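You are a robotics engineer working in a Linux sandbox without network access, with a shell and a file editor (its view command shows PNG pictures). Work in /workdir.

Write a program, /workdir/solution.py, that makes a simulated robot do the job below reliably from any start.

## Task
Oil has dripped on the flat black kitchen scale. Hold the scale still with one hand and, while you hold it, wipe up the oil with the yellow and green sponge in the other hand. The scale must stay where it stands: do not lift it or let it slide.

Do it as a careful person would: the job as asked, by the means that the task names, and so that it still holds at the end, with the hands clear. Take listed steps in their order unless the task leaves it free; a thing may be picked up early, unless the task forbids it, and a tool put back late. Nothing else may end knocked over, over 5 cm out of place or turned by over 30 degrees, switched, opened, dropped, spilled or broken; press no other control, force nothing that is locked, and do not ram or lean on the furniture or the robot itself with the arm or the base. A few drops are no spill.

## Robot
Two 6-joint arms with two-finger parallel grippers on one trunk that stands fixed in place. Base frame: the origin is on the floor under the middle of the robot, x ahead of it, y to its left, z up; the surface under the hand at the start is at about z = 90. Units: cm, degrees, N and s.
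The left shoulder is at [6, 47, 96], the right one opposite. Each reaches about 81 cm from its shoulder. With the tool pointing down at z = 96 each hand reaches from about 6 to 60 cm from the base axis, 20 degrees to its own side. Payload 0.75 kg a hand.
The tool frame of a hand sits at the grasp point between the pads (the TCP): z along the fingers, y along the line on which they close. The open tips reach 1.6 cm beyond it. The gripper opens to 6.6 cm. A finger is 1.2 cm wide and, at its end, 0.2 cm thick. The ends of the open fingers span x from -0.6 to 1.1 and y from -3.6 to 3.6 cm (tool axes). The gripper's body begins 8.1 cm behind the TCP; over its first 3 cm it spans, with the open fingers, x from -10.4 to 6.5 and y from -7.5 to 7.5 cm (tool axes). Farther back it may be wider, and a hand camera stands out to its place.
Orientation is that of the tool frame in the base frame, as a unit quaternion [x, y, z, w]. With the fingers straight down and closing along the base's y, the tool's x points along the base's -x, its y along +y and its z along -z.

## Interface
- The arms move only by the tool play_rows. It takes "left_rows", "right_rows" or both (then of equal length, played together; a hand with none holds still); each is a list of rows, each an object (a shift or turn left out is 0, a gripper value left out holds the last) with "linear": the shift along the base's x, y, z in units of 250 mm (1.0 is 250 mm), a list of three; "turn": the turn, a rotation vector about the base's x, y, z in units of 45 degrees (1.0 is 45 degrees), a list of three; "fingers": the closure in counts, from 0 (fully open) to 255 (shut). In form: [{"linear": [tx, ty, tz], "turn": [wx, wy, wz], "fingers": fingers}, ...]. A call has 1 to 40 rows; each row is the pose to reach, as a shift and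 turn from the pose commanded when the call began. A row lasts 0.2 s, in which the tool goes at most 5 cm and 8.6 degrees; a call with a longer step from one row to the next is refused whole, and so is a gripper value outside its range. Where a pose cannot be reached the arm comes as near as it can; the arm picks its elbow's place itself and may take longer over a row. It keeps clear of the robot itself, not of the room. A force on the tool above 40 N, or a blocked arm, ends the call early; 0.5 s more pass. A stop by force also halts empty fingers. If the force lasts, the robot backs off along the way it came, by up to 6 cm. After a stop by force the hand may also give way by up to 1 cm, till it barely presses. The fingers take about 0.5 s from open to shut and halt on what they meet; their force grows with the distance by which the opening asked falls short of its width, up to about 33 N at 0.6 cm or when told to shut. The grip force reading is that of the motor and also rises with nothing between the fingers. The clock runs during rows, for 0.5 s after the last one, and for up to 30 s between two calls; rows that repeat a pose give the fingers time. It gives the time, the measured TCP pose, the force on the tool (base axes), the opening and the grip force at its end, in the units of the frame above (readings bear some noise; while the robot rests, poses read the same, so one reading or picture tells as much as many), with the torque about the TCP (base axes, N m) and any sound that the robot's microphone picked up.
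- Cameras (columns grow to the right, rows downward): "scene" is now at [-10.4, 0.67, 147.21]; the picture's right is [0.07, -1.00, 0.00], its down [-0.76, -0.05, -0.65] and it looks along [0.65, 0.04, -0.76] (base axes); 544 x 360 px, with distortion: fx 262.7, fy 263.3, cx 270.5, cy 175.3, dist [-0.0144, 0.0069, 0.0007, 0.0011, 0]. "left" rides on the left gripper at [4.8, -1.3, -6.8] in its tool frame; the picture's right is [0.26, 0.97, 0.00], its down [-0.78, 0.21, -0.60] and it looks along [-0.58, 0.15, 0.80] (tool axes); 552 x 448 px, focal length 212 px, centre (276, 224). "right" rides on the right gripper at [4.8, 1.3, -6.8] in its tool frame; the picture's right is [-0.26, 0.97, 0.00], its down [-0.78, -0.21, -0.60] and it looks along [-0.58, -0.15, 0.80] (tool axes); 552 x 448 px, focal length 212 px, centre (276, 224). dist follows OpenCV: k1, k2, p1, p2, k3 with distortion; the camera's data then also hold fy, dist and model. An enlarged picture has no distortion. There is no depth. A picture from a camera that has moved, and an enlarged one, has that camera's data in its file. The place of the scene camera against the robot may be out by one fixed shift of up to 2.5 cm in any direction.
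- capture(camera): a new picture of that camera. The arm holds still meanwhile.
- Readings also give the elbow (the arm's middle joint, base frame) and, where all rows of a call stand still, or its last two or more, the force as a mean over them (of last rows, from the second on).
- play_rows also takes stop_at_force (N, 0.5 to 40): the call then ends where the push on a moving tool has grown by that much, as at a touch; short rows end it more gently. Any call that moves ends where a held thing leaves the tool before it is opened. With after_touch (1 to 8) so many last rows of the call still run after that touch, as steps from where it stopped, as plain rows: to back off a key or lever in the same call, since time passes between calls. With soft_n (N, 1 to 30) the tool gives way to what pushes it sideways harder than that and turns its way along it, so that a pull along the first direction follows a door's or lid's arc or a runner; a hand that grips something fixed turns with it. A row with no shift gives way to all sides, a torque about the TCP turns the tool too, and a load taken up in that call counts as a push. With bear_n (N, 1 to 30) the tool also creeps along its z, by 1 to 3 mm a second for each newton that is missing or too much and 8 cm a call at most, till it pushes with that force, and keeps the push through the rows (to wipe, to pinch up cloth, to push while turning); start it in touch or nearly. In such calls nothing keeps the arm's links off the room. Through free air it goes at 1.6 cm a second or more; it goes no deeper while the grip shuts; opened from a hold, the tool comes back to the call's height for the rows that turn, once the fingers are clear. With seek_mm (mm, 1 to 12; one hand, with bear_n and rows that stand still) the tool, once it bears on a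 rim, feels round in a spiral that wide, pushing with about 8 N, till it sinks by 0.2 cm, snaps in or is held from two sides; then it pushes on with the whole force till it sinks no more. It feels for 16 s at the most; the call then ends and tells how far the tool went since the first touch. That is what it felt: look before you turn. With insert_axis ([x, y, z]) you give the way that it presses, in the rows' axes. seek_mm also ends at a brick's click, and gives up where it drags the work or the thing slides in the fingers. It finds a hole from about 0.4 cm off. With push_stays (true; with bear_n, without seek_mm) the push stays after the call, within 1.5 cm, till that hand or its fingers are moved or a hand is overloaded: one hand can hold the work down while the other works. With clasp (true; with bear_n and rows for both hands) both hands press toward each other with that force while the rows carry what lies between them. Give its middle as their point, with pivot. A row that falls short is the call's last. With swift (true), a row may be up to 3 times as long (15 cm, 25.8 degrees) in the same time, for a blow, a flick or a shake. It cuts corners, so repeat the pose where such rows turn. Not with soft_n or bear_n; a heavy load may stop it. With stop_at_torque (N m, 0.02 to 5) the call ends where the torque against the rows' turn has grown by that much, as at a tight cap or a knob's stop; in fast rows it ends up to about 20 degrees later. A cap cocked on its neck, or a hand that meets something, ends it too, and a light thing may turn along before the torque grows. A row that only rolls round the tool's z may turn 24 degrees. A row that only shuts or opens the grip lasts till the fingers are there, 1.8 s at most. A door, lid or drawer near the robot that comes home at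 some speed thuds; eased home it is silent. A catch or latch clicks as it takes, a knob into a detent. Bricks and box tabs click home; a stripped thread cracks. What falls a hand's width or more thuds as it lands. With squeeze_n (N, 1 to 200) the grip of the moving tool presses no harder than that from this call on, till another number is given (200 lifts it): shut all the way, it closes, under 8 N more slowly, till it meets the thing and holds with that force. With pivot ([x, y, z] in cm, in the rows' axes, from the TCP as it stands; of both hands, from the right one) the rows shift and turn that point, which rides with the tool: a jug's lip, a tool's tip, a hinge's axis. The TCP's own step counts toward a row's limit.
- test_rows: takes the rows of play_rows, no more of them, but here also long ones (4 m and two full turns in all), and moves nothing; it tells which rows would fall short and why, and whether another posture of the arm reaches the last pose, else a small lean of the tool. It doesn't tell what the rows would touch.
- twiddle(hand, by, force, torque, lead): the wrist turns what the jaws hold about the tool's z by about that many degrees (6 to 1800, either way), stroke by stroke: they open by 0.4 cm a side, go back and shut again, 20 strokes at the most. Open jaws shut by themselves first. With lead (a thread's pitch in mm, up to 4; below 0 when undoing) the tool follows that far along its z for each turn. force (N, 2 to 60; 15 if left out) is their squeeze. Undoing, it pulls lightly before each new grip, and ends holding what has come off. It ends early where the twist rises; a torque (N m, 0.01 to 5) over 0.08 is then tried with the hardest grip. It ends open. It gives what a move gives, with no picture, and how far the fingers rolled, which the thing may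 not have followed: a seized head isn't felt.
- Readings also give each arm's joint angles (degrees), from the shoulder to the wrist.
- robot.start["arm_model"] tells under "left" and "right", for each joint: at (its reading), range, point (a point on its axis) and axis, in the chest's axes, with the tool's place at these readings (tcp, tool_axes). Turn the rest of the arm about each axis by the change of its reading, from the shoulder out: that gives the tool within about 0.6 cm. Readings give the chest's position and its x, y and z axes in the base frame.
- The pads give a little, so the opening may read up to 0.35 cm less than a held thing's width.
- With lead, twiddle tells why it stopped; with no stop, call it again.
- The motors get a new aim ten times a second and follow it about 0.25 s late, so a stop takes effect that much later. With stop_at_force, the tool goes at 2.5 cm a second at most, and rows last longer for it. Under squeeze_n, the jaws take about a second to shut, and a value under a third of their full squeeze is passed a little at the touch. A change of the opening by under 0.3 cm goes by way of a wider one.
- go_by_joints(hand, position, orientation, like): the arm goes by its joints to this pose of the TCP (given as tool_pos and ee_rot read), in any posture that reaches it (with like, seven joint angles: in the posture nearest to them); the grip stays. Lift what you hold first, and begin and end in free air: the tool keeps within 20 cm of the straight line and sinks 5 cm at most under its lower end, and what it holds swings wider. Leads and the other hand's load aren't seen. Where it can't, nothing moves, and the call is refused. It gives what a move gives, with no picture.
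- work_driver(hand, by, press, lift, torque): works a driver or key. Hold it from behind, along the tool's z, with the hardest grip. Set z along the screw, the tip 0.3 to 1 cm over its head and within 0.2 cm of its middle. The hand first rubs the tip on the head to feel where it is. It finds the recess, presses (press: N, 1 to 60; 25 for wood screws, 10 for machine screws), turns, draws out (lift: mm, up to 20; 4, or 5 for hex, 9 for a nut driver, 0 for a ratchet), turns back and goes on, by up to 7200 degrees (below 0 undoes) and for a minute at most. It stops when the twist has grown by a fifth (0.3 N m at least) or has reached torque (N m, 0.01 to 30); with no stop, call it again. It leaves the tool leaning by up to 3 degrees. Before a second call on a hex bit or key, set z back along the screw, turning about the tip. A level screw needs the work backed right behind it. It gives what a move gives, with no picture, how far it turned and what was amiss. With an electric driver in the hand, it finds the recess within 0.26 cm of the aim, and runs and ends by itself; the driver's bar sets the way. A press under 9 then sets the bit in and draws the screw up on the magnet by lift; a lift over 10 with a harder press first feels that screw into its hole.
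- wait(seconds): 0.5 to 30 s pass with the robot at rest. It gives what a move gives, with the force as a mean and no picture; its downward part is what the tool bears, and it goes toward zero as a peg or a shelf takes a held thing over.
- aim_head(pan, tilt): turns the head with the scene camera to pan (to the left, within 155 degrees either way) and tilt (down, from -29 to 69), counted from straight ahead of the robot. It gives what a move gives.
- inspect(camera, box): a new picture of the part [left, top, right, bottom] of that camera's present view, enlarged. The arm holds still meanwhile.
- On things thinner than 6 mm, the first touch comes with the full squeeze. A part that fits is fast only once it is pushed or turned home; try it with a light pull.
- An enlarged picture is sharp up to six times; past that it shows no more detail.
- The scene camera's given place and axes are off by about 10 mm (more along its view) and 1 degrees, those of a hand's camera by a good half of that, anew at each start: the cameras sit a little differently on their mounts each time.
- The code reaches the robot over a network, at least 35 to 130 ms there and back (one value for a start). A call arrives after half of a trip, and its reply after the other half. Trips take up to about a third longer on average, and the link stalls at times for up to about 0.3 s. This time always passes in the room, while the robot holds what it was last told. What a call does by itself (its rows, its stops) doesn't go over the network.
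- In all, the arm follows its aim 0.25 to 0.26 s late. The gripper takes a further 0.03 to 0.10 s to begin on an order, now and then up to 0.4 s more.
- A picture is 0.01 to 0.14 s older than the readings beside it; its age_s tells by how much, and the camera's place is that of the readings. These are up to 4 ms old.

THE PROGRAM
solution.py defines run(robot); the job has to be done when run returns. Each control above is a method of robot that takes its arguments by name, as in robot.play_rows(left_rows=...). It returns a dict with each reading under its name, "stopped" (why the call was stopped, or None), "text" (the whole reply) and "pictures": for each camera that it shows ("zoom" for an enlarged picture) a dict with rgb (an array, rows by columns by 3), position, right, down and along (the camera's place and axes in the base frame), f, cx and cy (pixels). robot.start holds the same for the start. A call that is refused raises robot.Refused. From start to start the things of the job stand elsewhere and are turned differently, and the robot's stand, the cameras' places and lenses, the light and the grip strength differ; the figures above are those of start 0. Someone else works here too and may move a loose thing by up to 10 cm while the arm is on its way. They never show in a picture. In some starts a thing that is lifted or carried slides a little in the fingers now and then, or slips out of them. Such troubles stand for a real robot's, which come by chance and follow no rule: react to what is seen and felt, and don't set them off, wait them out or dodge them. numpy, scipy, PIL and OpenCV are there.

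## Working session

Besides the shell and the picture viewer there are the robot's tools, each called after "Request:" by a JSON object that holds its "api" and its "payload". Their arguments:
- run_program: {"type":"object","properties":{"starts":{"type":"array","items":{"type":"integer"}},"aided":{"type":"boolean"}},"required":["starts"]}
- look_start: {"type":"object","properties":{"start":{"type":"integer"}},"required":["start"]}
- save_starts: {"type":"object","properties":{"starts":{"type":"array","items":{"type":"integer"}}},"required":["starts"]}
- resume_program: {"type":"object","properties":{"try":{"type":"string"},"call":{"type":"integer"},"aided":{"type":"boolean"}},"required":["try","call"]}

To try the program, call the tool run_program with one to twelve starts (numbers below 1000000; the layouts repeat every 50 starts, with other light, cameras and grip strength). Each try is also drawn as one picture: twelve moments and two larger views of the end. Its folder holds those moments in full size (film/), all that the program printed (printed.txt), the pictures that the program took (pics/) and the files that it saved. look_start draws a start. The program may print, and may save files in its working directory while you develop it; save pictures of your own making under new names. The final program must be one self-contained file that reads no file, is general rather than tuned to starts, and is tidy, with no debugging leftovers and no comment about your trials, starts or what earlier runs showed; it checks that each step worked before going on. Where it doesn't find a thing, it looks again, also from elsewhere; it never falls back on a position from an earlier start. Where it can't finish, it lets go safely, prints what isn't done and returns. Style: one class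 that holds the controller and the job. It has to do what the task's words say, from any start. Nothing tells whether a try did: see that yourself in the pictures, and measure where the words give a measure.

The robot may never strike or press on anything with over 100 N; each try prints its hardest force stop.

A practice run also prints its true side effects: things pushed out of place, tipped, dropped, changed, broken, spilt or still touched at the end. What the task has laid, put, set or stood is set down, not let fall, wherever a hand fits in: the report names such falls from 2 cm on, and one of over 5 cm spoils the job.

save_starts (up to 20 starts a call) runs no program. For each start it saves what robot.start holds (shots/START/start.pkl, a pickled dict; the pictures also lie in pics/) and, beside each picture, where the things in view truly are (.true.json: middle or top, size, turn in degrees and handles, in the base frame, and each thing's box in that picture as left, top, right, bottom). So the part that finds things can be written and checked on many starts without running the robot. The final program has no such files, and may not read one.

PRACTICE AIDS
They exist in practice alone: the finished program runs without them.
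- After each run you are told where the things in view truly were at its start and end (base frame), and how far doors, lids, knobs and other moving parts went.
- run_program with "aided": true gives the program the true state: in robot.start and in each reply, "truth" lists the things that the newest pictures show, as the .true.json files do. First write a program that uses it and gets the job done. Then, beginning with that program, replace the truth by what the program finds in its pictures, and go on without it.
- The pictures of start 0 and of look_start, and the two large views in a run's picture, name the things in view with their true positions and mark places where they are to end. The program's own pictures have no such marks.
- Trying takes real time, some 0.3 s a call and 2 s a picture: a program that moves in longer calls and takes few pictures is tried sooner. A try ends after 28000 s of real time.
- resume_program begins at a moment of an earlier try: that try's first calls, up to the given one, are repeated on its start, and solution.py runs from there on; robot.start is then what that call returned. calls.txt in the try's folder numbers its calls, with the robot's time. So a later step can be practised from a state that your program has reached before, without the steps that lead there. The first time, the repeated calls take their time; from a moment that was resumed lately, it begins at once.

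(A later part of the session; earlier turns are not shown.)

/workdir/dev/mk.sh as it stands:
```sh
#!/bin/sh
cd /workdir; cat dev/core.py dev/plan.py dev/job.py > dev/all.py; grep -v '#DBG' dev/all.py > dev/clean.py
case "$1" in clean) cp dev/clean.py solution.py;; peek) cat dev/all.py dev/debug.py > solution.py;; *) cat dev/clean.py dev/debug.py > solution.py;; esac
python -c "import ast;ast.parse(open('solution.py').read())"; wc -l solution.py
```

```bash
cd /workdir && sed -n 1,330p dev/job.py
```

```text
class Job:
    """Holds the scale down with the left hand and wipes it with the sponge in the right.

    Where the oil is beyond the right arm's reach the hands swap parts, and the right one hands the sponge over.
    """

    def __init__(self, robot):
        self.robot = robot
        self.state = robot.start
        self.mount = {}
        self.scene = None
        self.scale_seen = None
        self.scale = None
        self.stain = None
        self.holder = 'left'
        self.holder_body = np.zeros((0, 3))
        self.hand = 'right'  # the hand that has the sponge in its charge
        self.tilt = None
        self.home = {}  # the sponge as each hand first found it
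        self.carrying = False
        self.held_azimuth = None

    # Controller

    def position(self, hand):
        return np.array(self.state[f'{hand}_tool_pos'], float)

    def rotation(self, hand):
        return Rot.from_quat(self.state[f'{hand}_ee_rot'])

    def azimuth(self):
        """Which way the fingers with the sponge lean."""
        return bearing(self.rotation(self.hand).apply([0, 1, 0])) - 90

    def gap(self, hand):
        return self.state[f'{hand}_finger_gap']

    def holding(self):
        return bool(self.state.get(f'{self.holder}_still pressing with'))

    def play(self, hand, rows, **options):
        self.state = self.robot.play_rows(**{f'{hand}_rows': rows}, **options)
        if self.carrying:
            self.held_azimuth = self.azimuth()
            if self.gap(self.hand) < EMPTY_GAP:
                self.carrying = False
                raise RuntimeError('the sponge slipped out of the fingers')
        if self.state['stopped']:
            raise RuntimeError(f"the {hand} hand was stopped: {self.state['stopped']}")

    def move(self, hand, position, rot, pace=3.0, within=0.5, tries=3, **grip):
        """Goes straight to a pose and makes up for what the soft joints leave undone."""
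        position = reachable(hand, position, rot)
        for _ in range(tries):
            shift = position - self.position(hand)
            twist = (rot * self.rotation(hand).inv()).as_rotvec(degrees=True)
            count = min(39, int(max(np.linalg.norm(shift) / pace, np.linalg.norm(twist) / 6.5)) + 1)
            self.play(hand, [{'linear': (t * shift / 25).tolist(), 'turn': (t * twist / 45).tolist(), **grip}
                             for t in [*np.arange(1, count + 1) / count, 1]])
            miss = np.linalg.norm(position - self.position(hand))
            if miss < within:
                return
        if miss > 4:
            raise RuntimeError(f'the {hand} hand did not get where it was sent')

    def press(self, hand, force, path, **options):
        """Bears down with a force while following a path of shifts."""
        rows = [{'linear': (np.asarray(shift) / 25).tolist()} for shift in path]
        self.play(hand, rows, bear_n=force, insert_axis=[0, 0, -1], **options)

    def rise(self, hand, height):
        x, y, z = self.position(hand)
        if z < height - 0.6:
            self.move(hand, np.array([x, y, height]), self.rotation(hand), pace=1.5, within=0.8, tries=4)

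    def park(self, hand):
        """Takes an empty hand up and to its side."""
        if hand == self.hand and self.gap(hand) < OPENING - 0.3:
            self.play(hand, [{'fingers': 0}] * 3)
        self.rise(hand, TABLE_Z + 12)
        turned = (self.rotation(hand) * pointing(0, 0).inv()).magnitude() > 0.1
        if turned or np.linalg.norm(self.position(hand) - PARK[hand]) > 2:
            self.move(hand, PARK[hand], pointing(0, 0), within=2, fingers=0)

    def make_way(self):
        """The left hand gets to the sponge's place only with the right one out of the way."""
        if self.hand == 'left':
            self.park('right')

    # Seeing

    def picture(self, camera):
        return self.robot.capture(camera=camera)['pictures'][camera]

    def look(self, hand):
        return hand_view(self.picture(hand), self.position(hand), self.rotation(hand), self.mount[hand], self.gap(hand))

    def views(self, hand):
        """Views of the worktop from one place after another."""
        for pan, tilt in HEAD_AIMS:
            self.robot.aim_head(pan=pan, tilt=tilt)
            self.scene = self.picture('scene')
            yield self.scene
        self.move(hand, LOOKOUT[hand], pointing(0, 0), within=2)
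        view = self.look(hand)
        self.park(hand)
        yield view

    def close_view(self, at):
        middle = project(self.scene, at)
        half = np.array([20, 13.3]) * self.scene['f'] / ((at - self.scene['position']) @ self.scene['along'])
        box = np.clip([middle - half, middle + half], 0, self.scene['rgb'].shape[1::-1])
        return self.robot.inspect(camera='scene', box=box.astype(int).ravel().tolist())['pictures']['zoom']

    def locate_scale(self):
        for view in self.views(self.holder):
            fit = find_scale(view, (44, 5), (20, 32), range(0, 360, 5))
            if fit['score'] > 0.6 and fit['match'] > 0.5:
                fit = fit_scale(self.close_view(fit['pose'][:3]), fit['pose'])
                if fit['score'] < 0.5:
                    continue
                self.scale_seen = fit['pose']
                self.scale = np.array([*fit['pose'][:2], SCALE_TOP, fit['pose'][3]])
                patches = find_oil(fit)
                if self.stain is None and patches and len(patches[0]) > 100:
                    self.stain = patches[0]
                if self.stain is not None:
                    return
        raise RuntimeError('no scale with oil on it was found')

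    def locate_sponge(self):
        for view in self.views(self.hand):
            fit = find_sponge(view, (38, self.scale[1] + 10 * SIDE[self.hand]), 42)
            if fit and fit['score'] > 0.7:
                return np.array([*fit['pose'][:2], SPONGE_TOP, fit['pose'][3]])
        raise RuntimeError('the sponge was not found')

    def oil_left(self):
        """What is left of the oil; also makes sure that the scale stands where it stood."""
        fit = fit_scale(self.close_view(self.scale_seen[:3]), self.scale_seen)
        if fit['score'] < 0.4 or np.linalg.norm(fit['pose'][:2] - self.scale_seen[:2]) > 1.5:
            self.park(self.holder)
            raise RuntimeError('the scale is not seen where it stood')
        stain = cKDTree(self.stain)
        return [patch for patch in find_oil(fit) if stain.query(patch)[0].min() < 1.5]

    # The job

    def prepare(self):
        """Parks the hands, measures how their cameras sit and gives each its part."""
        for hand in PARK:
            if hand not in self.mount:
                self.park(hand)
                shift, score = calibrate(self.picture(hand), self.position(hand), self.rotation(hand), self.gap(hand))
                self.mount[hand] = shift if score > 0.5 else np.zeros(3)
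        if self.tilt is None:
            self.locate_scale()
            if np.linalg.norm(self.stain_middle() - SHOULDER['right']) > WIPING_REACH:
                self.holder, self.tilt = 'right', HAND_OVER_TILT

    def stain_middle(self):
        return place(self.scale, (self.stain.min(0) + self.stain.max(0)) / 2)

    def hold_scale(self):
        """Sets the shut fingers on the scale near its rim and leaves them pressing down."""
        hand = self.holder
        if self.carrying:
            self.stand_by()
        else:
            self.park(self.hand)
        self.park(hand)
        self.locate_scale()
        pose, oil, fit = self.scale, self.stain_middle(), None
        spot, rot = choose_hold(hand, pose, oil, self.tilt or choose_tilt(self.hand, oil), self.scene['position'])
        offset = -FINGERTIP * rot.apply(UP)
        for height in (13, 6):
            self.move(hand, place(pose, spot) + offset + height * UP, rot, within=1)
            view, yaws = self.look(hand), pose[3] + np.arange(-8, 9, 4)
            fit = fit_scale(view, pose, fit['tip']) if fit else find_scale(view, pose, (6, 6), yaws)
            if fit['score'] < 0.6 or abs(fit['pose'][2] - SCALE_TOP) > 2:
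                raise RuntimeError(f'the {hand} camera does not see the scale where it was expected')
            pose = fit['pose']
        self.play(hand, [{'fingers': 255}] * 3)
        touch = place(pose, spot) + offset
        self.move(hand, touch + 1.2 * UP, rot, pace=1.2, within=0.4)
        self.press(hand, HOLD_N, np.zeros((14, 3)), push_stays=True)
        if not self.holding() or abs(self.position(hand)[2] - touch[2]) > 1.2:
            self.park(hand)
            raise RuntimeError(f'the {hand} fingers did not come to rest on the scale')
        self.scale = np.array([*pose[:2], SCALE_TOP, pose[3]])
        self.holder_body = self.position(hand) + rot.apply(gripper(0))
        self.tilt = self.tilt or choose_tilt(self.hand, self.stain_middle())

    def sighted(self, sponge, fit):
        """The sponge, brought up to date with a fit from the hand's present pose."""
        yaw = sponge['pose'][3] + wrap(fit['pose'][3] - sponge['pose'][3], 180)
        return {**sponge, 'pose': np.array([*fit['pose'][:3], yaw]), 'tip': fit['tip'],
                'axis': self.rotation(self.hand).apply(UP)}

    def expected(self, sponge):
        """The pose in which the hand's camera should now see the sponge."""
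        return sponge['pose'] - [*drift(sponge, self.rotation(self.hand)), 0]

    def search_sponge(self, sponge):
        """Finds the sponge with the hand's camera, near where it should lie."""
        fit = find_sponge(self.look(self.hand), sponge['pose'], 14)
        if not fit or fit['score'] < 0.6 or np.linalg.norm((fit['pose'] - sponge['pose'])[:2]) > 5:
            raise RuntimeError('the sponge does not lie where it was expected')
        return self.sighted(sponge, fit)

    def follow_sponge(self, sponge):
        """Looks at the sponge from close by; it has to lie flat and very nearly as expected."""
        expected = self.expected(sponge)
        fit = fit_sponge(self.look(self.hand), expected, sponge['tip'])
        if not lies_flat(fit, sponge, expected[2]) or np.any(np.abs(fit['pose'] - expected) > [2.5, 2.5, 1.2, 25]):
            raise RuntimeError('the sponge has moved or tipped')
        return self.sighted(sponge, fit)

    def tip_height(self, sponge):
        """How high the leading fingertip is above the sponge's top."""
        finger = (tipping(sponge['tip']) * self.rotation(self.hand)).apply(leading_tip(sponge['side']))
        return self.position(self.hand)[2] + finger[2] - self.expected(sponge)[2]

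    def move_beside(self, sponge, way, **options):
        self.move(self.hand, *aimed(sponge, *beside(sponge, *way)), **options)

    def edge_in(self, sponge, ways):
        """Takes the leading fingertip along in short steps, never upward: that would tip the sponge."""
        for height, aside, roll in ways:
            self.move_beside(sponge, (min(height, self.tip_height(sponge)), aside, roll), pace=0.3, tries=1)

    def sink(self, sponge, height):
        """Lowers the leading fingertip to a height above the sponge's top, without passing it."""
        for _ in range(5):
            excess = self.tip_height(sponge) - height
            if excess < 0.3:
                return
            self.play(self.hand, [{'linear': [0, 0, -0.8 * excess * t / 25]} for t in (1 / 3, 2 / 3, 1, 1)])

    def draw_near(self, sponge, distance):
        """Hooks two fingertips behind the sponge's far side and slides it toward the robot."""
        middle, yaw = sponge['pose'][:3], sponge['pose'][3]
        quarters = round((bearing(middle - SHOULDER[self.hand]) / 2 - yaw) / 90)
        azimuth, half = yaw + 90 * quarters, SPONGE_SIZE[quarters % 2] / 2
        out = heading(azimuth)
        rot = pointing(azimuth, least_tilt(self.hand, middle + (half + 2) * out + 4 * UP, azimuth, 28))
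        self.move(self.hand, middle + 6 * UP, rot, within=1, fingers=150)
        edge = self.search_sponge(sponge)['pose'][:3] + half * out - FINGERTIP * rot.apply(UP)
        for beyond, height in ((2.8, 3), (2.8, 1), (2, -0.6), (1.5, -1.2), (1.6 - distance / 2, -1.4),
                               (1.6 - distance, -1.6), (3 - distance, -1), (3.5 - distance, 4)):
            self.move(self.hand, edge + beyond * out + height * UP, rot, pace=0.7, tries=1)

    def hover_over_sponge(self):
        """Finds the sponge from afar, brings the open hand over it and looks again."""
        self.make_way()
        self.park(self.hand)
        scale = place(self.scale, block(*[(-side / 2, side / 2) for side in SCALE_SIZE], (0, 0)))
        obstacles = cKDTree(np.concatenate([scale, self.holder_body]) if self.holding() else scale)
        sponge = choose_grasp(self.hand, self.locate_sponge(), self.tilt, obstacles, self.held_azimuth)
        self.move_beside(sponge, HOVER[0], within=1.5)
        return self.search_sponge(sponge)

    def approach_sponge(self):
        """Hovers over the sponge, after drawing it nearer if it lies too far back."""
        for _ in range(3):
            sponge = self.hover_over_sponge()
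            self.home.setdefault(self.hand, sponge)
            excess = too_far(self.hand, sponge)
            if excess <= 0:
                return sponge
            self.draw_near(sponge, min(excess + 1.5, 6))
        raise RuntimeError('the sponge lies too far back')

    def take_sponge(self):
        """Pinches the sponge across its width and lifts it a little.

        The fingers open barely wider than the sponge, so one comes down beside it first and nudges it along,
        which leaves all the room to the other. The slanting run-up takes the slack out of the joints.
        """
        sponge = self.approach_sponge()
        for way in HOVER[1:]:
            self.move_beside(sponge, way, pace=1.2, within=0.6, tries=2)
            sponge = self.follow_sponge(sponge)
        self.edge_in(sponge, RUN_UP)
        self.sink(sponge, RUN_UP[-1][0])
        self.edge_in(sponge, NUDGE)
        sponge = self.follow_sponge(nudged(sponge))
        self.edge_in(sponge, LEVEL_OUT)
        self.sink(sponge, -GRIP_DEPTH - 0.15)
        self.play(self.hand, [{'fingers': 255}] * 3, squeeze_n=SQUEEZE_N)
        if self.gap(self.hand) < EMPTY_GAP:
            raise RuntimeError('the fingers closed on nothing')
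        self.carrying = True
        self.rise(self.hand, max(CARRY_Z, self.position(self.hand)[2] + 4))
        roll = sponge_roll(self.picture(self.hand), self.azimuth())
        if roll is None or abs(roll) > 25 or not FIRM_GAP < self.gap(self.hand) < 5.8:
            self.set_down(sponge, np.clip(0.6 * (roll or 0), -40, 40))
            raise RuntimeError('the sponge did not sit well in the fingers')

    def set_down(self, sponge, roll=0.0):
        """Stands the sponge on its front edge and lets go, so that it sinks back flat; gives it as it then lies.

        A sponge that sits rolled in the grip is turned back by that roll, so that it cannot land on its side.
        """
        self.make_way()
        azimuth = sponge['pose'][3]
        position, rot = beside(sponge, -GRIP_DEPTH, (OPENING - SPONGE_SIZE[1]) / 2, 0)
        self.move(self.hand, *aimed(sponge, position + 4 * UP, rot), pace=2, within=1.5)
        edge = sponge['pose'][:3] + SPONGE_SIZE[0] / 2 * heading(azimuth) - (SPONGE_TOP - TABLE_Z) * UP
        dip = about(azimuth + 90, DIP) * about(azimuth, -roll)
        position, rot = edge + dip.apply(position - edge), dip * rot
        self.move(self.hand, *aimed(sponge, position + 2.2 * UP, rot), pace=2, within=1)
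        self.move(self.hand, *aimed(sponge, position + 0.3 * UP, rot), pace=0.8, tries=1)
        self.sink(sponge, (position + rot.apply(leading_tip(sponge['side'])) - sponge['pose'][:3])[2])
        return self.let_go(sponge)

    def let_go(self, sponge):
        """Opens the fingers and lifts them off. A sponge that clings to one is shed by sliding down its flank."""
        self.carrying = False
        self.play(self.hand, [{'fingers': 0}] * 4)
        for attempt in range(5):
            fit = self.lift_off(sponge)
            if fit:
                return self.sighted(sponge, fit)
            self.sink(sponge, -GRIP_DEPTH)
            if attempt:
                self.play(self.hand, [{'turn': (roll * heading(sponge['pose'][3]) / 45).tolist()} for roll in ROCKING])
        raise RuntimeError('the sponge does not come off the fingers')
```

```bash
cd /workdir && sed -n '331,$p' dev/job.py
```

```text
    def lift_off(self, sponge):
        """Lifts the open fingers in steps; gives the sponge's fit, or None as soon as it does not lie flat."""
        for height in (-0.6, 1.5, 4.5):
            self.rise(self.hand, self.position(self.hand)[2] + height - self.tip_height(sponge))
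            view, expected = self.look(self.hand), self.expected(sponge)
            fit = fit_sponge(view, expected, sponge['tip'])
            if not lies_flat(fit, sponge, expected[2]):
                fit = find_sponge(view, expected, 10)
            if not lies_flat(fit, sponge, expected[2]):
                return None
        return fit

    def hand_over(self):
        """Lays the sponge down between the arms and gives it into the other hand's charge."""
        if not self.carrying:
            self.take_sponge()
        self.set_down(resting_place(laid(self.home[self.hand], *HAND_OVER, -90 * SIDE[self.hand]), self.scale))
        self.park(self.hand)
        self.hand, self.held_azimuth = OTHER[self.hand], None

    def wipe_azimuth(self):
        return bearing(self.stain_middle() - SHOULDER[self.hand])

    def stand_by(self):
        """Holds the sponge over the free worktop beside the scale, out of the head camera's way."""
        self.rise(self.hand, CARRY_Z)
        position = np.array([*(self.scale[:2] + STAND_BY[self.hand]), CARRY_Z])
        self.move(self.hand, position, pointing(self.wipe_azimuth(), self.tilt), pace=2, within=1)

    def wipe_round(self, patch):
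        """Rubs the sponge once round the stain, shifted toward a patch of oil and clear of the button."""
        azimuth, middle = self.wipe_azimuth(), self.stain_middle()
        rot = pointing(azimuth, self.tilt)
        toward = place(self.scale, (patch.min(0) + patch.max(0)) / 2) - middle
        corners = middle + toward * min(1, 1.5 / (np.linalg.norm(toward) + 1e-6)) + wiping_loop(self.hand, azimuth)
        away = corners - place(self.scale, np.array([*BUTTON_AT, 0]))
        lack = np.maximum(2.8 - outside(turn(-azimuth).apply(away), SPONGE_SIZE, SPONGE_CORNER), 0)
        corners += away * (lack / np.linalg.norm(away, axis=1))[:, None]
        corners = np.array([reachable(self.hand, np.array([x, y, WIPE_Z]), rot) for x, y, _ in corners])
        self.move(self.hand, corners[0] + (CARRY_Z - WIPE_Z) * UP, rot, pace=2, within=1)
        self.move(self.hand, corners[0] + 0.7 * UP, rot, pace=1, within=0.7)
        if not self.holding():
            raise RuntimeError(f'the {self.holder} hand no longer holds the scale')
        self.press(self.hand, WIPE_N, np.zeros((8, 3)))
        self.press(self.hand, WIPE_N, pieces(corners, 0.8)[:, 1] - corners[0])

    def clean_scale(self):
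        """Wipes until no oil is seen, and once more for the film that is too thin to see."""
        self.prepare()
        if self.hand == self.holder:
            self.hand_over()
        if self.hand == 'right' and not self.holding():
            self.hold_scale()
        if not self.carrying:
            self.take_sponge()
        if not self.holding():
            self.hold_scale()
        looked_clean = False
        for _ in range(7):
            self.stand_by()
            patches = self.oil_left()
            if looked_clean and not patches:
                return
            looked_clean = not patches
            if self.gap(self.hand) < FIRM_GAP:
                self.set_down(resting_place(self.home[self.hand], self.scale))
                raise RuntimeError('the sponge has slid in the fingers')
            self.wipe_round(patches[0] if patches else self.stain)
        raise RuntimeError('oil is still seen on the scale')

    def return_sponge(self):
        """Sets the sponge down where it lay, and looks that it stayed there."""
        if not self.home:
            return
        if self.hand == 'left':
            self.hand_over()
        home = self.home['right']
        if not self.carrying:
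            if in_place(self.hover_over_sponge(), home):
                return
            self.take_sponge()
        self.stand_by()
        if not in_place(self.set_down(resting_place(home, self.scale)), home):
            raise RuntimeError('the sponge does not lie as it lay')

    def clear_hands(self):
        """Takes both hands away; a sponge that is still held is first set down beside the scale."""
        if self.carrying:
            self.carrying = False
            self.rise(self.hand, CARRY_Z)
            self.set_down(laid(self.home[self.hand], *(self.scale[:2] + STAND_BY[self.hand]), self.wipe_azimuth()))
        self.park(OTHER[self.hand])
        self.park(self.hand)

    def run(self):
        for step, attempts, what in ((self.clean_scale, 8, 'wiping up the oil'),
                                     (self.return_sponge, 4, 'putting the sponge back'),
                                     (self.clear_hands, 4, 'taking the hands away')):
            for _ in range(attempts):
                try:
                    step()
                    print(f'Done: {what}.')
                    break
                except (RuntimeError, self.robot.Refused) as setback:
                    print(f'Setback: {setback}.')
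            else:
                print(f'Not done: {what}.')


def run(robot):
    Job(robot).run()
```

```bash
cd /workdir && dev/mk.sh && cat dev/debug.py && cat dev/sm.py && cat dev/lg.sh
```

```text
997 solution.py


import sys, functools
np.set_printoptions(precision=2, suppress=True, linewidth=250)
LOG = open('log.txt', 'w')
def log(*a): print(*a, file=LOG, flush=True)
def who():
    f, names = sys._getframe(2), []
    while f:
        if 'self' in f.f_locals and isinstance(f.f_locals['self'], Job): names.append(f.f_code.co_name)
        f = f.f_back
    return '<'.join([n for n in names if n not in ('play', 'run', 'clean_scale', 'picture', 'look')][:3])
class Spy:
    def __init__(s, r): s.r = r; s.start = r.start; s.Refused = r.Refused; s.n = 0; s.last = None
    def __getattr__(s, name):
        def call(**kw):
            s.n += 1
            r = getattr(s.r, name)(**kw)
            if name == 'play_rows':
                for h in ('left', 'right'):
                    if h + '_rows' in kw:
                        R = Rot.from_quat(r[h + '_ee_rot']); p = np.array(r[h + '_tool_pos'])
                        log(s.n, f"{r['time']:.1f}", who(), h[0], p, f"st {stretch(h, p, R):.1f}", 'F', r[h + '_contact_force'], 'gap', r[h + '_finger_gap'], r[h + '_grip_force'], 'H' if r.get('left_still pressing with') else '-', r['stopped'] or '', [l for l in r['text'].split('\n') if l and not l.startswith(('left_', 'right_', 'chest', 'head', 'time', 'left joints', 'right joints'))] or '')
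            else: log(s.n, name, who(), kw.get('camera', ''))
            if r.get('truth'):
                ts = {t['name']: t for t in (r['truth']['things'] if isinstance(r['truth'], dict) else r['truth'])}
                if 'sponge' in ts:
                    t = ts['sponge']; c = np.array(t['corners']); e = max(c[1] - c[0], c[2] - c[1], key=np.linalg.norm)
                    line = f"sponge {t['centre']} top {t['top_z']} yaw {wrap(bearing(e), 180):.0f}"
                    if line != getattr(s, 'last', None) or False: log('      T', line)
                    s.__dict__['last'] = line
            return r
        return call
def spy(name, show):
    f = globals()[name]
    def g(*a, **k):
        r = f(*a, **k); log('   ', name, show(r)); return r
    globals()[name] = g
S = lambda f: f and f"{f['pose']} tip {f['tip']} sc {f['score']:.2f} seen 1.00 m {f.get('match', 0):.2f}"
spy('fit_sponge', S); spy('fit_scale', S); spy('find_scale', lambda f: f['match']); spy('calibrate', str); spy('sponge_roll', str); spy('choose_tilt', str); spy('choose_grasp', lambda s: (s['pose'], s['tilt'], s['side'], round(wrap(s['pose'][3] - bearing(s['pose'][:3] - SHOULDER['right'])))))
spy('choose_hold', lambda r: (r[0], bearing(r[1].apply(UP))))
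spy('find_oil', lambda ps: [(round(len(p) * .01, 2), p.mean(0)[:2], np.ptp(p, axis=0)[:2]) for p in ps])
_print = print
def print(*a, **k):
    _print(*a, **k)
    if 'file' not in k: _print('>>', *a, file=LOG, flush=True)
def peek(self, at):
    self.picture('right'); m = project(self.scene, at)
    self.robot.inspect(camera='scene', box=[int(m[0] - 50), int(m[1] - 36), int(m[0] + 50), int(m[1] + 30)])
Job.peek = peek
def tip_log(j, sponge):
    side = sponge['side']; rot = j.rotation('right'); out = []
    for s in (side, -side):
        tip = j.position('right') + drift(sponge, rot) + Rot.from_rotvec([*sponge['tip'], 0], degrees=True).apply(rot.apply(leading_tip(s)))
        out.append(turn(-sponge['pose'][3]).apply(tip - sponge['pose'][:3]) * [1, side, 1] - [0, 3, 0])
    log('      tip', out[0], 'B z', out[1][2].round(2), 'J', j.state['right_joint angles'][4:6])
Job.tip_log = tip_log
def run(robot):
    Job(Spy(robot)).run()
import sys,glob,re
num=lambda s:[float(x) for x in re.findall(r'-?\d+\.?\d*',s.replace('np.float64',''))]
for d in sorted(glob.glob(f'/workdir/runs/{int(sys.argv[1]):03d}_*')):
    out=d.split('start')[-1]+':'; T=[0]*5; gap=0; prev=''; low=9; z=0; opened=False
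    for l in open(d+'/log.txt'):
        if '  T sponge' in l:
            T=num(l)
            if opened: out+=f' ->{T[2]},{T[3]} y{T[4]:.0f}'; opened=False
        m=re.search(r' r \[(.*?)\].* gap (\S+)',l)
        if m:
            g=float(m.group(2)); z=num(m.group(1))[2]
            if 'wipe_round' in l: low=min(low,g)
            if 'set_down' in l and g>6.4 and gap<6.4: out+=f' | rel c{T[2]} t{T[3]}'; opened=True
            gap=g
        if 'choose_grasp' in l: nf=0; v=num(l); out+=f'\n   G t{v[4]:.0f} tw{v[6]:.0f} y{T[4]:.0f}'
        elif 'fit_sponge' in l:
            v=num(l)
            if 'follow_sponge<take' in prev: nf+=1
            if 'follow_sponge<take' in prev and nf==3: out+=f' nudged sc{v[6]:.2f} dz{v[2]-lastz:.1f} dyaw{(v[3]-lasty+90)%180-90:.0f}'
            if 'set_down' in prev: out+=f' sc{v[6]:.2f} dz{v[2]-lastz:.1f}'
            else: lastz,lasty=v[2],v[3]
        elif 'sponge_roll' in l: out+=f' roll {l.split()[1][:4]} gap {gap} c{T[2]} y{T[4]:.0f}'
        elif 'find_oil' in l:
            out+=' oil'+str([a for a in re.findall(r'\((\d+\.\d+), array',l)]).replace("'",'')+(f' g{low}' if low<9 else ''); low=9
        elif '>> Setback' in l or '>> Not' in l: out+=' !!'+l[12:].strip()
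        prev=l
    print(out)
#!/bin/sh
# lg.sh run start
grep -v "^[0-9]* \(capture\|inspect\|aim_head\)" /workdir/runs/$(printf %03d $1)_start$2/log.txt | sed -e 's/np.float64//g; s/array//g; s/ m 0.00//; s/  */ /g' | cut -c1-${W:-150}
```

Request:
{"api": "run_program", "payload": {"starts": [90,140,95,0,13,24,47,23,32,44], "aided": true}}

```text
start 90: the program ran to its end; ended at 515 s after 335 calls; force stops 8, the hardest at 40 N; side effects: none; picture: runs/045_start90/film.png
truly, at the start (base frame, cm): sponge middle [44.6, -8.1, 91.6]; kitchen scale middle [44.4, 25.0, 90.9], turned 54.0 degrees; kitchen scale tare button middle [54.6, 24.4, 91.9], slid to -0.0 (shut 0.0, open 0.2); cordless stick blender middle [67.5, -18.5, 108.5], turned -90.0 degrees; jug of lye solution middle [64.0, 50.0, 97.2], turned 110.0 degrees; saucepan of soap batter middle [68.5, -11.5, 96.3], turned -90.0 degrees
truly, at the end (base frame, cm): sponge middle [44.1, -7.9, 91.6]; kitchen scale middle [45.2, 24.8, 90.9], turned 52.0 degrees; kitchen scale tare button middle [55.3, 23.8, 91.9], slid to -0.0 (shut 0.0, open 0.2); jug of lye solution middle [64.0, 50.0, 97.2], turned 110.0 degrees; cordless stick blender middle [67.5, -18.5, 108.5], turned -90.0 degrees
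truly, parts that move: kitchen scale tare button slides from 0 (shut) to 2 (open) mm: -0 at the start, -0 to -0 on the way, -0 at the end; induction plate heat dial turns from 210 (shut) to 0 (open) degrees: 210 at the start, 210 to 210 on the way, 210 at the end
Setback: the left hand was stopped: stopped in row 7 (left hand): the force on the tool passed its limit at 40 N (the readings are from after the stop); the commanded pose is now the measured one.
Setback: the left hand was stopped: stopped in row 6 (left hand): the force on the tool passed its limit at 40 N (the readings are from after the stop); the commanded pose is now the measured one.
Setback: the left hand was stopped: stopped in row 6 (left hand): the force on the tool passed its limit at 40 N (the readings are from after the stop); the commanded pose is now the measured one.
Setback: the left hand was stopped: stopped in row 6 (left hand): the force on the tool passed its limit at 40 N (the readings are from after the stop); the commanded pose is now the measured one.
Setback: the left hand was stopped: stopped in row 6 (left hand): the force on the tool passed its limit at 40 N (the readings are from after the stop); the commanded pose is now the measured one.
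Setback: the left hand was stopped: stopped in row 6 (left hand): the force on the tool passed its limit at 40 N (the readings are from after the stop); the commanded pose is now the measured one.
Setback: the left hand was stopped: stopped in row 6 (left hand): the force on the tool passed its limit at 40 N (the readings are from after the stop); the commanded pose is now the measured one.
Setback: the left hand was stopped: stopped in row 4 (left hand): the force on the tool passed its limit at 40 N (the readings are from after the stop); the commanded pose is now the measured one.
Not done: wiping up the oil.
Done: putting the sponge back.
Done: taking the hands away.

start 140: the program ran to its end; ended at 528 s after 336 calls; force stops 8, the hardest at 40 N; side effects: none; picture: runs/045_start140/film.png
truly, at the start (base frame, cm): sponge middle [44.6, -8.1, 91.6]; kitchen scale middle [44.4, 25.0, 90.9], turned 54.0 degrees; kitchen scale tare button middle [54.6, 24.4, 91.9], slid to -0.0 (shut 0.0, open 0.2); jug of lye solution middle [64.0, 50.0, 97.2], turned 110.0 degrees
truly, at the end (base frame, cm): sponge middle [44.3, -8.5, 91.6]; kitchen scale middle [45.1, 24.8, 90.9], turned 52.0 degrees; kitchen scale tare button middle [55.3, 23.9, 91.9], slid to -0.0 (shut 0.0, open 0.2); jug of lye solution middle [64.0, 50.0, 97.2], turned 110.0 degrees; cordless stick blender middle [67.5, -18.5, 108.5], turned -90.0 degrees
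truly, parts that move: kitchen scale tare button slides from 0 (shut) to 2 (open) mm: -0 at the start, -0 to -0 on the way, -0 at the end; induction plate heat dial turns from 210 (shut) to 0 (open) degrees: 210 at the start, 210 to 210 on the way, 210 at the end
Setback: the left hand was stopped: stopped in row 6 (left hand): the force on the tool passed its limit at 40 N (the readings are from after the stop); the commanded pose is now the measured one.
Setback: the left hand was stopped: stopped in row 6 (left hand): the force on the tool passed its limit at 40 N (the readings are from after the stop); the commanded pose is now the measured one.
Setback: the left hand was stopped: stopped in row 5 (left hand): the force on the tool passed its limit at 40 N (the readings are from after the stop); the commanded pose is now the measured one.
Setback: the left hand was stopped: stopped in row 6 (left hand): the force on the tool passed its limit at 40 N (the readings are from after the stop); the commanded pose is now the measured one.
Setback: the left hand was stopped: stopped in row 4 (left hand): the force on the tool passed its limit at 40 N (the readings are from after the stop); the commanded pose is now the measured one.
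Setback: the left hand was stopped: stopped in row 6 (left hand): the force on the tool passed its limit at 40 N (the readings are from after the stop); the commanded pose is now the measured one.
Setback: the left hand was stopped: stopped in row 7 (left hand): the force on the tool passed its limit at 40 N (the readings are from after the stop); the commanded pose is now the measured one.
Setback: the left hand was stopped: stopped in row 6 (left hand): the force on the tool passed its limit at 40 N (the readings are from after the stop); the commanded pose is now the measured one.
Not done: wiping up the oil.
Done: putting the sponge back.
Done: taking the hands away.

start 95: the program ran to its end; ended at 153 s after 102 calls; force stops 0; side effects: none; picture: runs/045_start95/film.png
truly, at the start (base frame, cm): sponge middle [51.6, -15.7, 91.6]; kitchen scale middle [48.3, 4.1, 90.9], turned 100.0 degrees; kitchen scale tare button middle [55.8, 11.0, 91.9], slid to -0.0 (shut 0.0, open 0.2); probe thermometer middle [63.0, -92.1, 90.9], turned -90.0 degrees
truly, at the end (base frame, cm): sponge middle [48.8, -15.8, 91.6]; kitchen scale middle [48.4, 4.0, 90.9], turned 100.0 degrees; splash goggles middle [61.6, 49.1, 91.9], turned -87.0 degrees; kitchen scale tare button middle [55.9, 11.0, 91.9], slid to -0.0 (shut 0.0, open 0.2); jug of lye solution middle [69.0, 30.0, 97.2], turned 110.0 degrees; cordless stick blender middle [72.5, -38.5, 108.5], turned -90.0 degrees
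truly, parts that move: kitchen scale tare button slides from 0 (shut) to 2 (open) mm: -0 at the start, -0 to -0 on the way, -0 at the end
Done: wiping up the oil.
Done: putting the sponge back.
Done: taking the hands away.

start 0: the program ran to its end; ended at 147 s after 96 calls; force stops 0; side effects: none; picture: runs/045_start0/film.png
truly, at the start (base frame, cm): sponge middle [47.0, -7.9, 91.6]; kitchen scale middle [43.0, 10.0, 90.9], turned -90.0 degrees; kitchen scale tare button middle [34.4, 4.5, 91.9], slid to -0.0 (shut 0.0, open 0.2); probe thermometer middle [58.0, -87.1, 90.9], turned -90.0 degrees; spatula with a wooden handle middle [73.5, -68.5, 90.6], turned -178.0 degrees
truly, at the end (base frame, cm): sponge middle [44.0, -7.8, 91.6]; kitchen scale middle [43.2, 9.9, 90.9], turned -90.0 degrees; kitchen scale tare button middle [34.5, 4.4, 91.9], slid to -0.0 (shut 0.0, open 0.2); splash goggles middle [56.6, 54.1, 91.9], turned -87.0 degrees; jug of lye solution middle [64.0, 35.0, 97.2], turned 110.0 degrees; cordless stick blender middle [67.5, -33.5, 108.5], turned -90.0 degrees
truly, parts that move: kitchen scale tare button slides from 0 (shut) to 2 (open) mm: -0 at the start, -0 to -0 on the way, -0 at the end
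Done: wiping up the oil.
Done: putting the sponge back.
Done: taking the hands away.

start 13: the program ran to its end; ended at 116 s after 80 calls; force stops 0; side effects: none; picture: runs/045_start13/film.png
truly, at the start (base frame, cm): sponge middle [46.7, -8.6, 91.6]; kitchen scale middle [43.9, 10.1, 90.9], turned 2.0 degrees; probe thermometer middle [58.0, -87.1, 90.9], turned -90.0 degrees; jug of lye solution middle [64.0, 35.0, 97.2], turned 110.0 degrees; spatula with a wooden handle middle [73.5, -68.5, 90.6], turned -178.0 degrees
truly, at the end (base frame, cm): sponge middle [44.8, -9.6, 91.6]; kitchen scale middle [44.0, 10.0, 90.9], turned 2.0 degrees; splash goggles middle [56.6, 54.1, 91.9], turned -87.0 degrees; jug of lye solution middle [64.0, 35.0, 97.2], turned 110.0 degrees; cordless stick blender middle [67.5, -33.5, 108.5], turned -90.0 degrees; kitchen scale tare button middle [49.7, 1.6, 91.9], slid to -0.0 (shut 0.0, open 0.2); saucepan of soap batter middle [68.5, -26.5, 96.3], turned -90.0 degrees
truly, parts that move: kitchen scale tare button slides from 0 (shut) to 2 (open) mm: -0 at the start, -0 to -0 on the way, -0 at the end
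Done: wiping up the oil.
Done: putting the sponge back.
Done: taking the hands away.

start 24: the program ran to its end; ended at 142 s after 98 calls; force stops 0; side effects: none; picture: runs/045_start24/film.png
truly, at the start (base frame, cm): sponge middle [44.9, -10.0, 91.6]; kitchen scale middle [43.0, 5.0, 90.9], turned -90.0 degrees; kitchen scale tare button middle [34.4, -0.5, 91.9], slid to -0.0 (shut 0.0, open 0.2); cordless stick blender middle [67.5, -38.5, 108.5], turned -90.0 degrees; jug of lye solution middle [64.0, 30.0, 97.2], turned 110.0 degrees; saucepan of soap batter middle [68.5, -31.4, 96.3], turned -90.0 degrees
truly, at the end (base frame, cm): sponge middle [43.8, -9.5, 91.6]; kitchen scale middle [43.2, 4.9, 90.9], turned -90.0 degrees; splash goggles middle [56.6, 49.1, 91.9], turned -87.0 degrees; cordless stick blender middle [67.5, -38.5, 108.5], turned -90.0 degrees; kitchen scale tare button middle [34.6, -0.6, 91.9], slid to -0.0 (shut 0.0, open 0.2); jug of lye solution middle [64.0, 30.0, 97.2], turned 110.0 degrees; saucepan of soap batter middle [68.5, -31.4, 96.3], turned -90.0 degrees
truly, parts that move: kitchen scale tare button slides from 0 (shut) to 2 (open) mm: -0 at the start, -0 to -0 on the way, -0 at the end
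Done: wiping up the oil.
Done: putting the sponge back.
Done: taking the hands away.

start 47: the program ran to its end; ended at 113 s after 80 calls; force stops 0; side effects: none; picture: runs/045_start47/film.png
truly, at the start (base frame, cm): sponge middle [47.8, -27.7, 91.6]; kitchen scale middle [42.3, 3.6, 90.9], turned -180.0 degrees; kitchen scale tare button middle [36.8, 12.2, 91.9], slid to -0.0 (shut 0.0, open 0.2); cordless stick blender middle [67.5, -38.5, 108.5], turned -90.0 degrees; saucepan of soap batter middle [68.5, -31.4, 96.3], turned -90.0 degrees; jug of lye solution middle [64.0, 30.0, 97.2], turned 110.0 degrees
truly, at the end (base frame, cm): sponge middle [45.4, -28.0, 91.6]; kitchen scale middle [42.3, 3.6, 90.9], turned 180.0 degrees; kitchen scale tare button middle [36.9, 12.2, 91.9], slid to -0.0 (shut 0.0, open 0.2); splash goggles middle [56.6, 49.1, 91.9], turned -87.0 degrees; jug of lye solution middle [64.0, 30.0, 97.2], turned 110.0 degrees; cordless stick blender middle [67.5, -38.5, 108.5], turned -90.0 degrees; saucepan of soap batter middle [68.5, -31.4, 96.3], turned -90.0 degrees
truly, parts that move: kitchen scale tare button slides from 0 (shut) to 2 (open) mm: -0 at the start, -0 to -0 on the way, -0 at the end; induction plate heat dial turns from 210 (shut) to 0 (open) degrees: 210 at the start, 210 to 210 on the way, 210 at the end
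Done: wiping up the oil.
Done: putting the sponge back.
Done: taking the hands away.

start 23: the program ran to its end; ended at 137 s after 94 calls; force stops 0; side effects: none; picture: runs/045_start23/film.png
truly, at the start (base frame, cm): sponge middle [42.4, -19.8, 91.6]; kitchen scale middle [49.1, 10.5, 90.9], turned 60.0 degrees; kitchen scale tare button middle [59.3, 11.0, 91.9], slid to -0.0 (shut 0.0, open 0.2); probe thermometer middle [63.0, -87.1, 90.9], turned -90.0 degrees
truly, at the end (base frame, cm): sponge middle [42.8, -20.3, 91.6]; kitchen scale middle [49.2, 10.5, 90.9], turned 60.0 degrees; splash goggles middle [61.6, 54.1, 91.9], turned -87.0 degrees; kitchen scale tare button middle [59.4, 10.9, 91.9], slid to -0.0 (shut 0.0, open 0.2); jug of lye solution middle [69.0, 35.0, 97.2], turned 110.0 degrees; cordless stick blender middle [72.5, -33.5, 108.5], turned -90.0 degrees
truly, parts that move: kitchen scale tare button slides from 0 (shut) to 2 (open) mm: -0 at the start, -0 to -0 on the way, -0 at the end
Done: wiping up the oil.
Done: putting the sponge back.
Done: taking the hands away.

start 32: the program ran to its end; ended at 116 s after 82 calls; force stops 0; side effects: none; picture: runs/045_start32/film.png
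truly, at the start (base frame, cm): sponge middle [45.0, -22.0, 91.6]; kitchen scale middle [48.5, 10.0, 90.9], turned 99.0 degrees; kitchen scale tare button middle [56.2, 16.7, 91.9], slid to -0.0 (shut 0.0, open 0.2); probe thermometer middle [63.0, -87.1, 90.9], turned -90.0 degrees
truly, at the end (base frame, cm): sponge middle [43.8, -22.4, 91.6]; kitchen scale middle [48.6, 9.9, 90.9], turned 99.0 degrees; kitchen scale tare button middle [56.2, 16.7, 91.9], slid to -0.0 (shut 0.0, open 0.2); splash goggles middle [61.6, 54.1, 91.9], turned -87.0 degrees; jug of lye solution middle [69.0, 35.0, 97.2], turned 110.0 degrees; cordless stick blender middle [72.5, -33.5, 108.5], turned -90.0 degrees
truly, parts that move: kitchen scale tare button slides from 0 (shut) to 2 (open) mm: -0 at the start, -0 to -0 on the way, -0 at the end
Done: wiping up the oil.
Done: putting the sponge back.
Done: taking the hands away.

start 44: the program ran to its end; ended at 114 s after 82 calls; force stops 0; side effects: none; picture: runs/045_start44/film.png
truly, at the start (base frame, cm): sponge middle [42.5, -22.6, 91.6]; kitchen scale middle [46.8, 10.4, 90.9], turned -117.0 degrees; kitchen scale tare button middle [36.6, 9.4, 91.9], slid to -0.0 (shut 0.0, open 0.2); probe thermometer middle [63.0, -87.1, 90.9], turned -90.0 degrees
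truly, at the end (base frame, cm): sponge middle [41.9, -22.7, 91.6]; kitchen scale middle [46.9, 10.3, 90.9], turned -118.0 degrees; kitchen scale tare button middle [36.7, 9.4, 91.9], slid to -0.0 (shut 0.0, open 0.2); splash goggles middle [61.6, 54.1, 91.9], turned -87.0 degrees; jug of lye solution middle [69.0, 35.0, 97.2], turned 110.0 degrees; cordless stick blender middle [72.5, -33.5, 108.5], turned -90.0 degrees
truly, parts that move: kitchen scale tare button slides from 0 (shut) to 2 (open) mm: -0 at the start, -0 to -0 on the way, -0 at the end
Done: wiping up the oil.
Done: putting the sponge back.
Done: taking the hands away.
```

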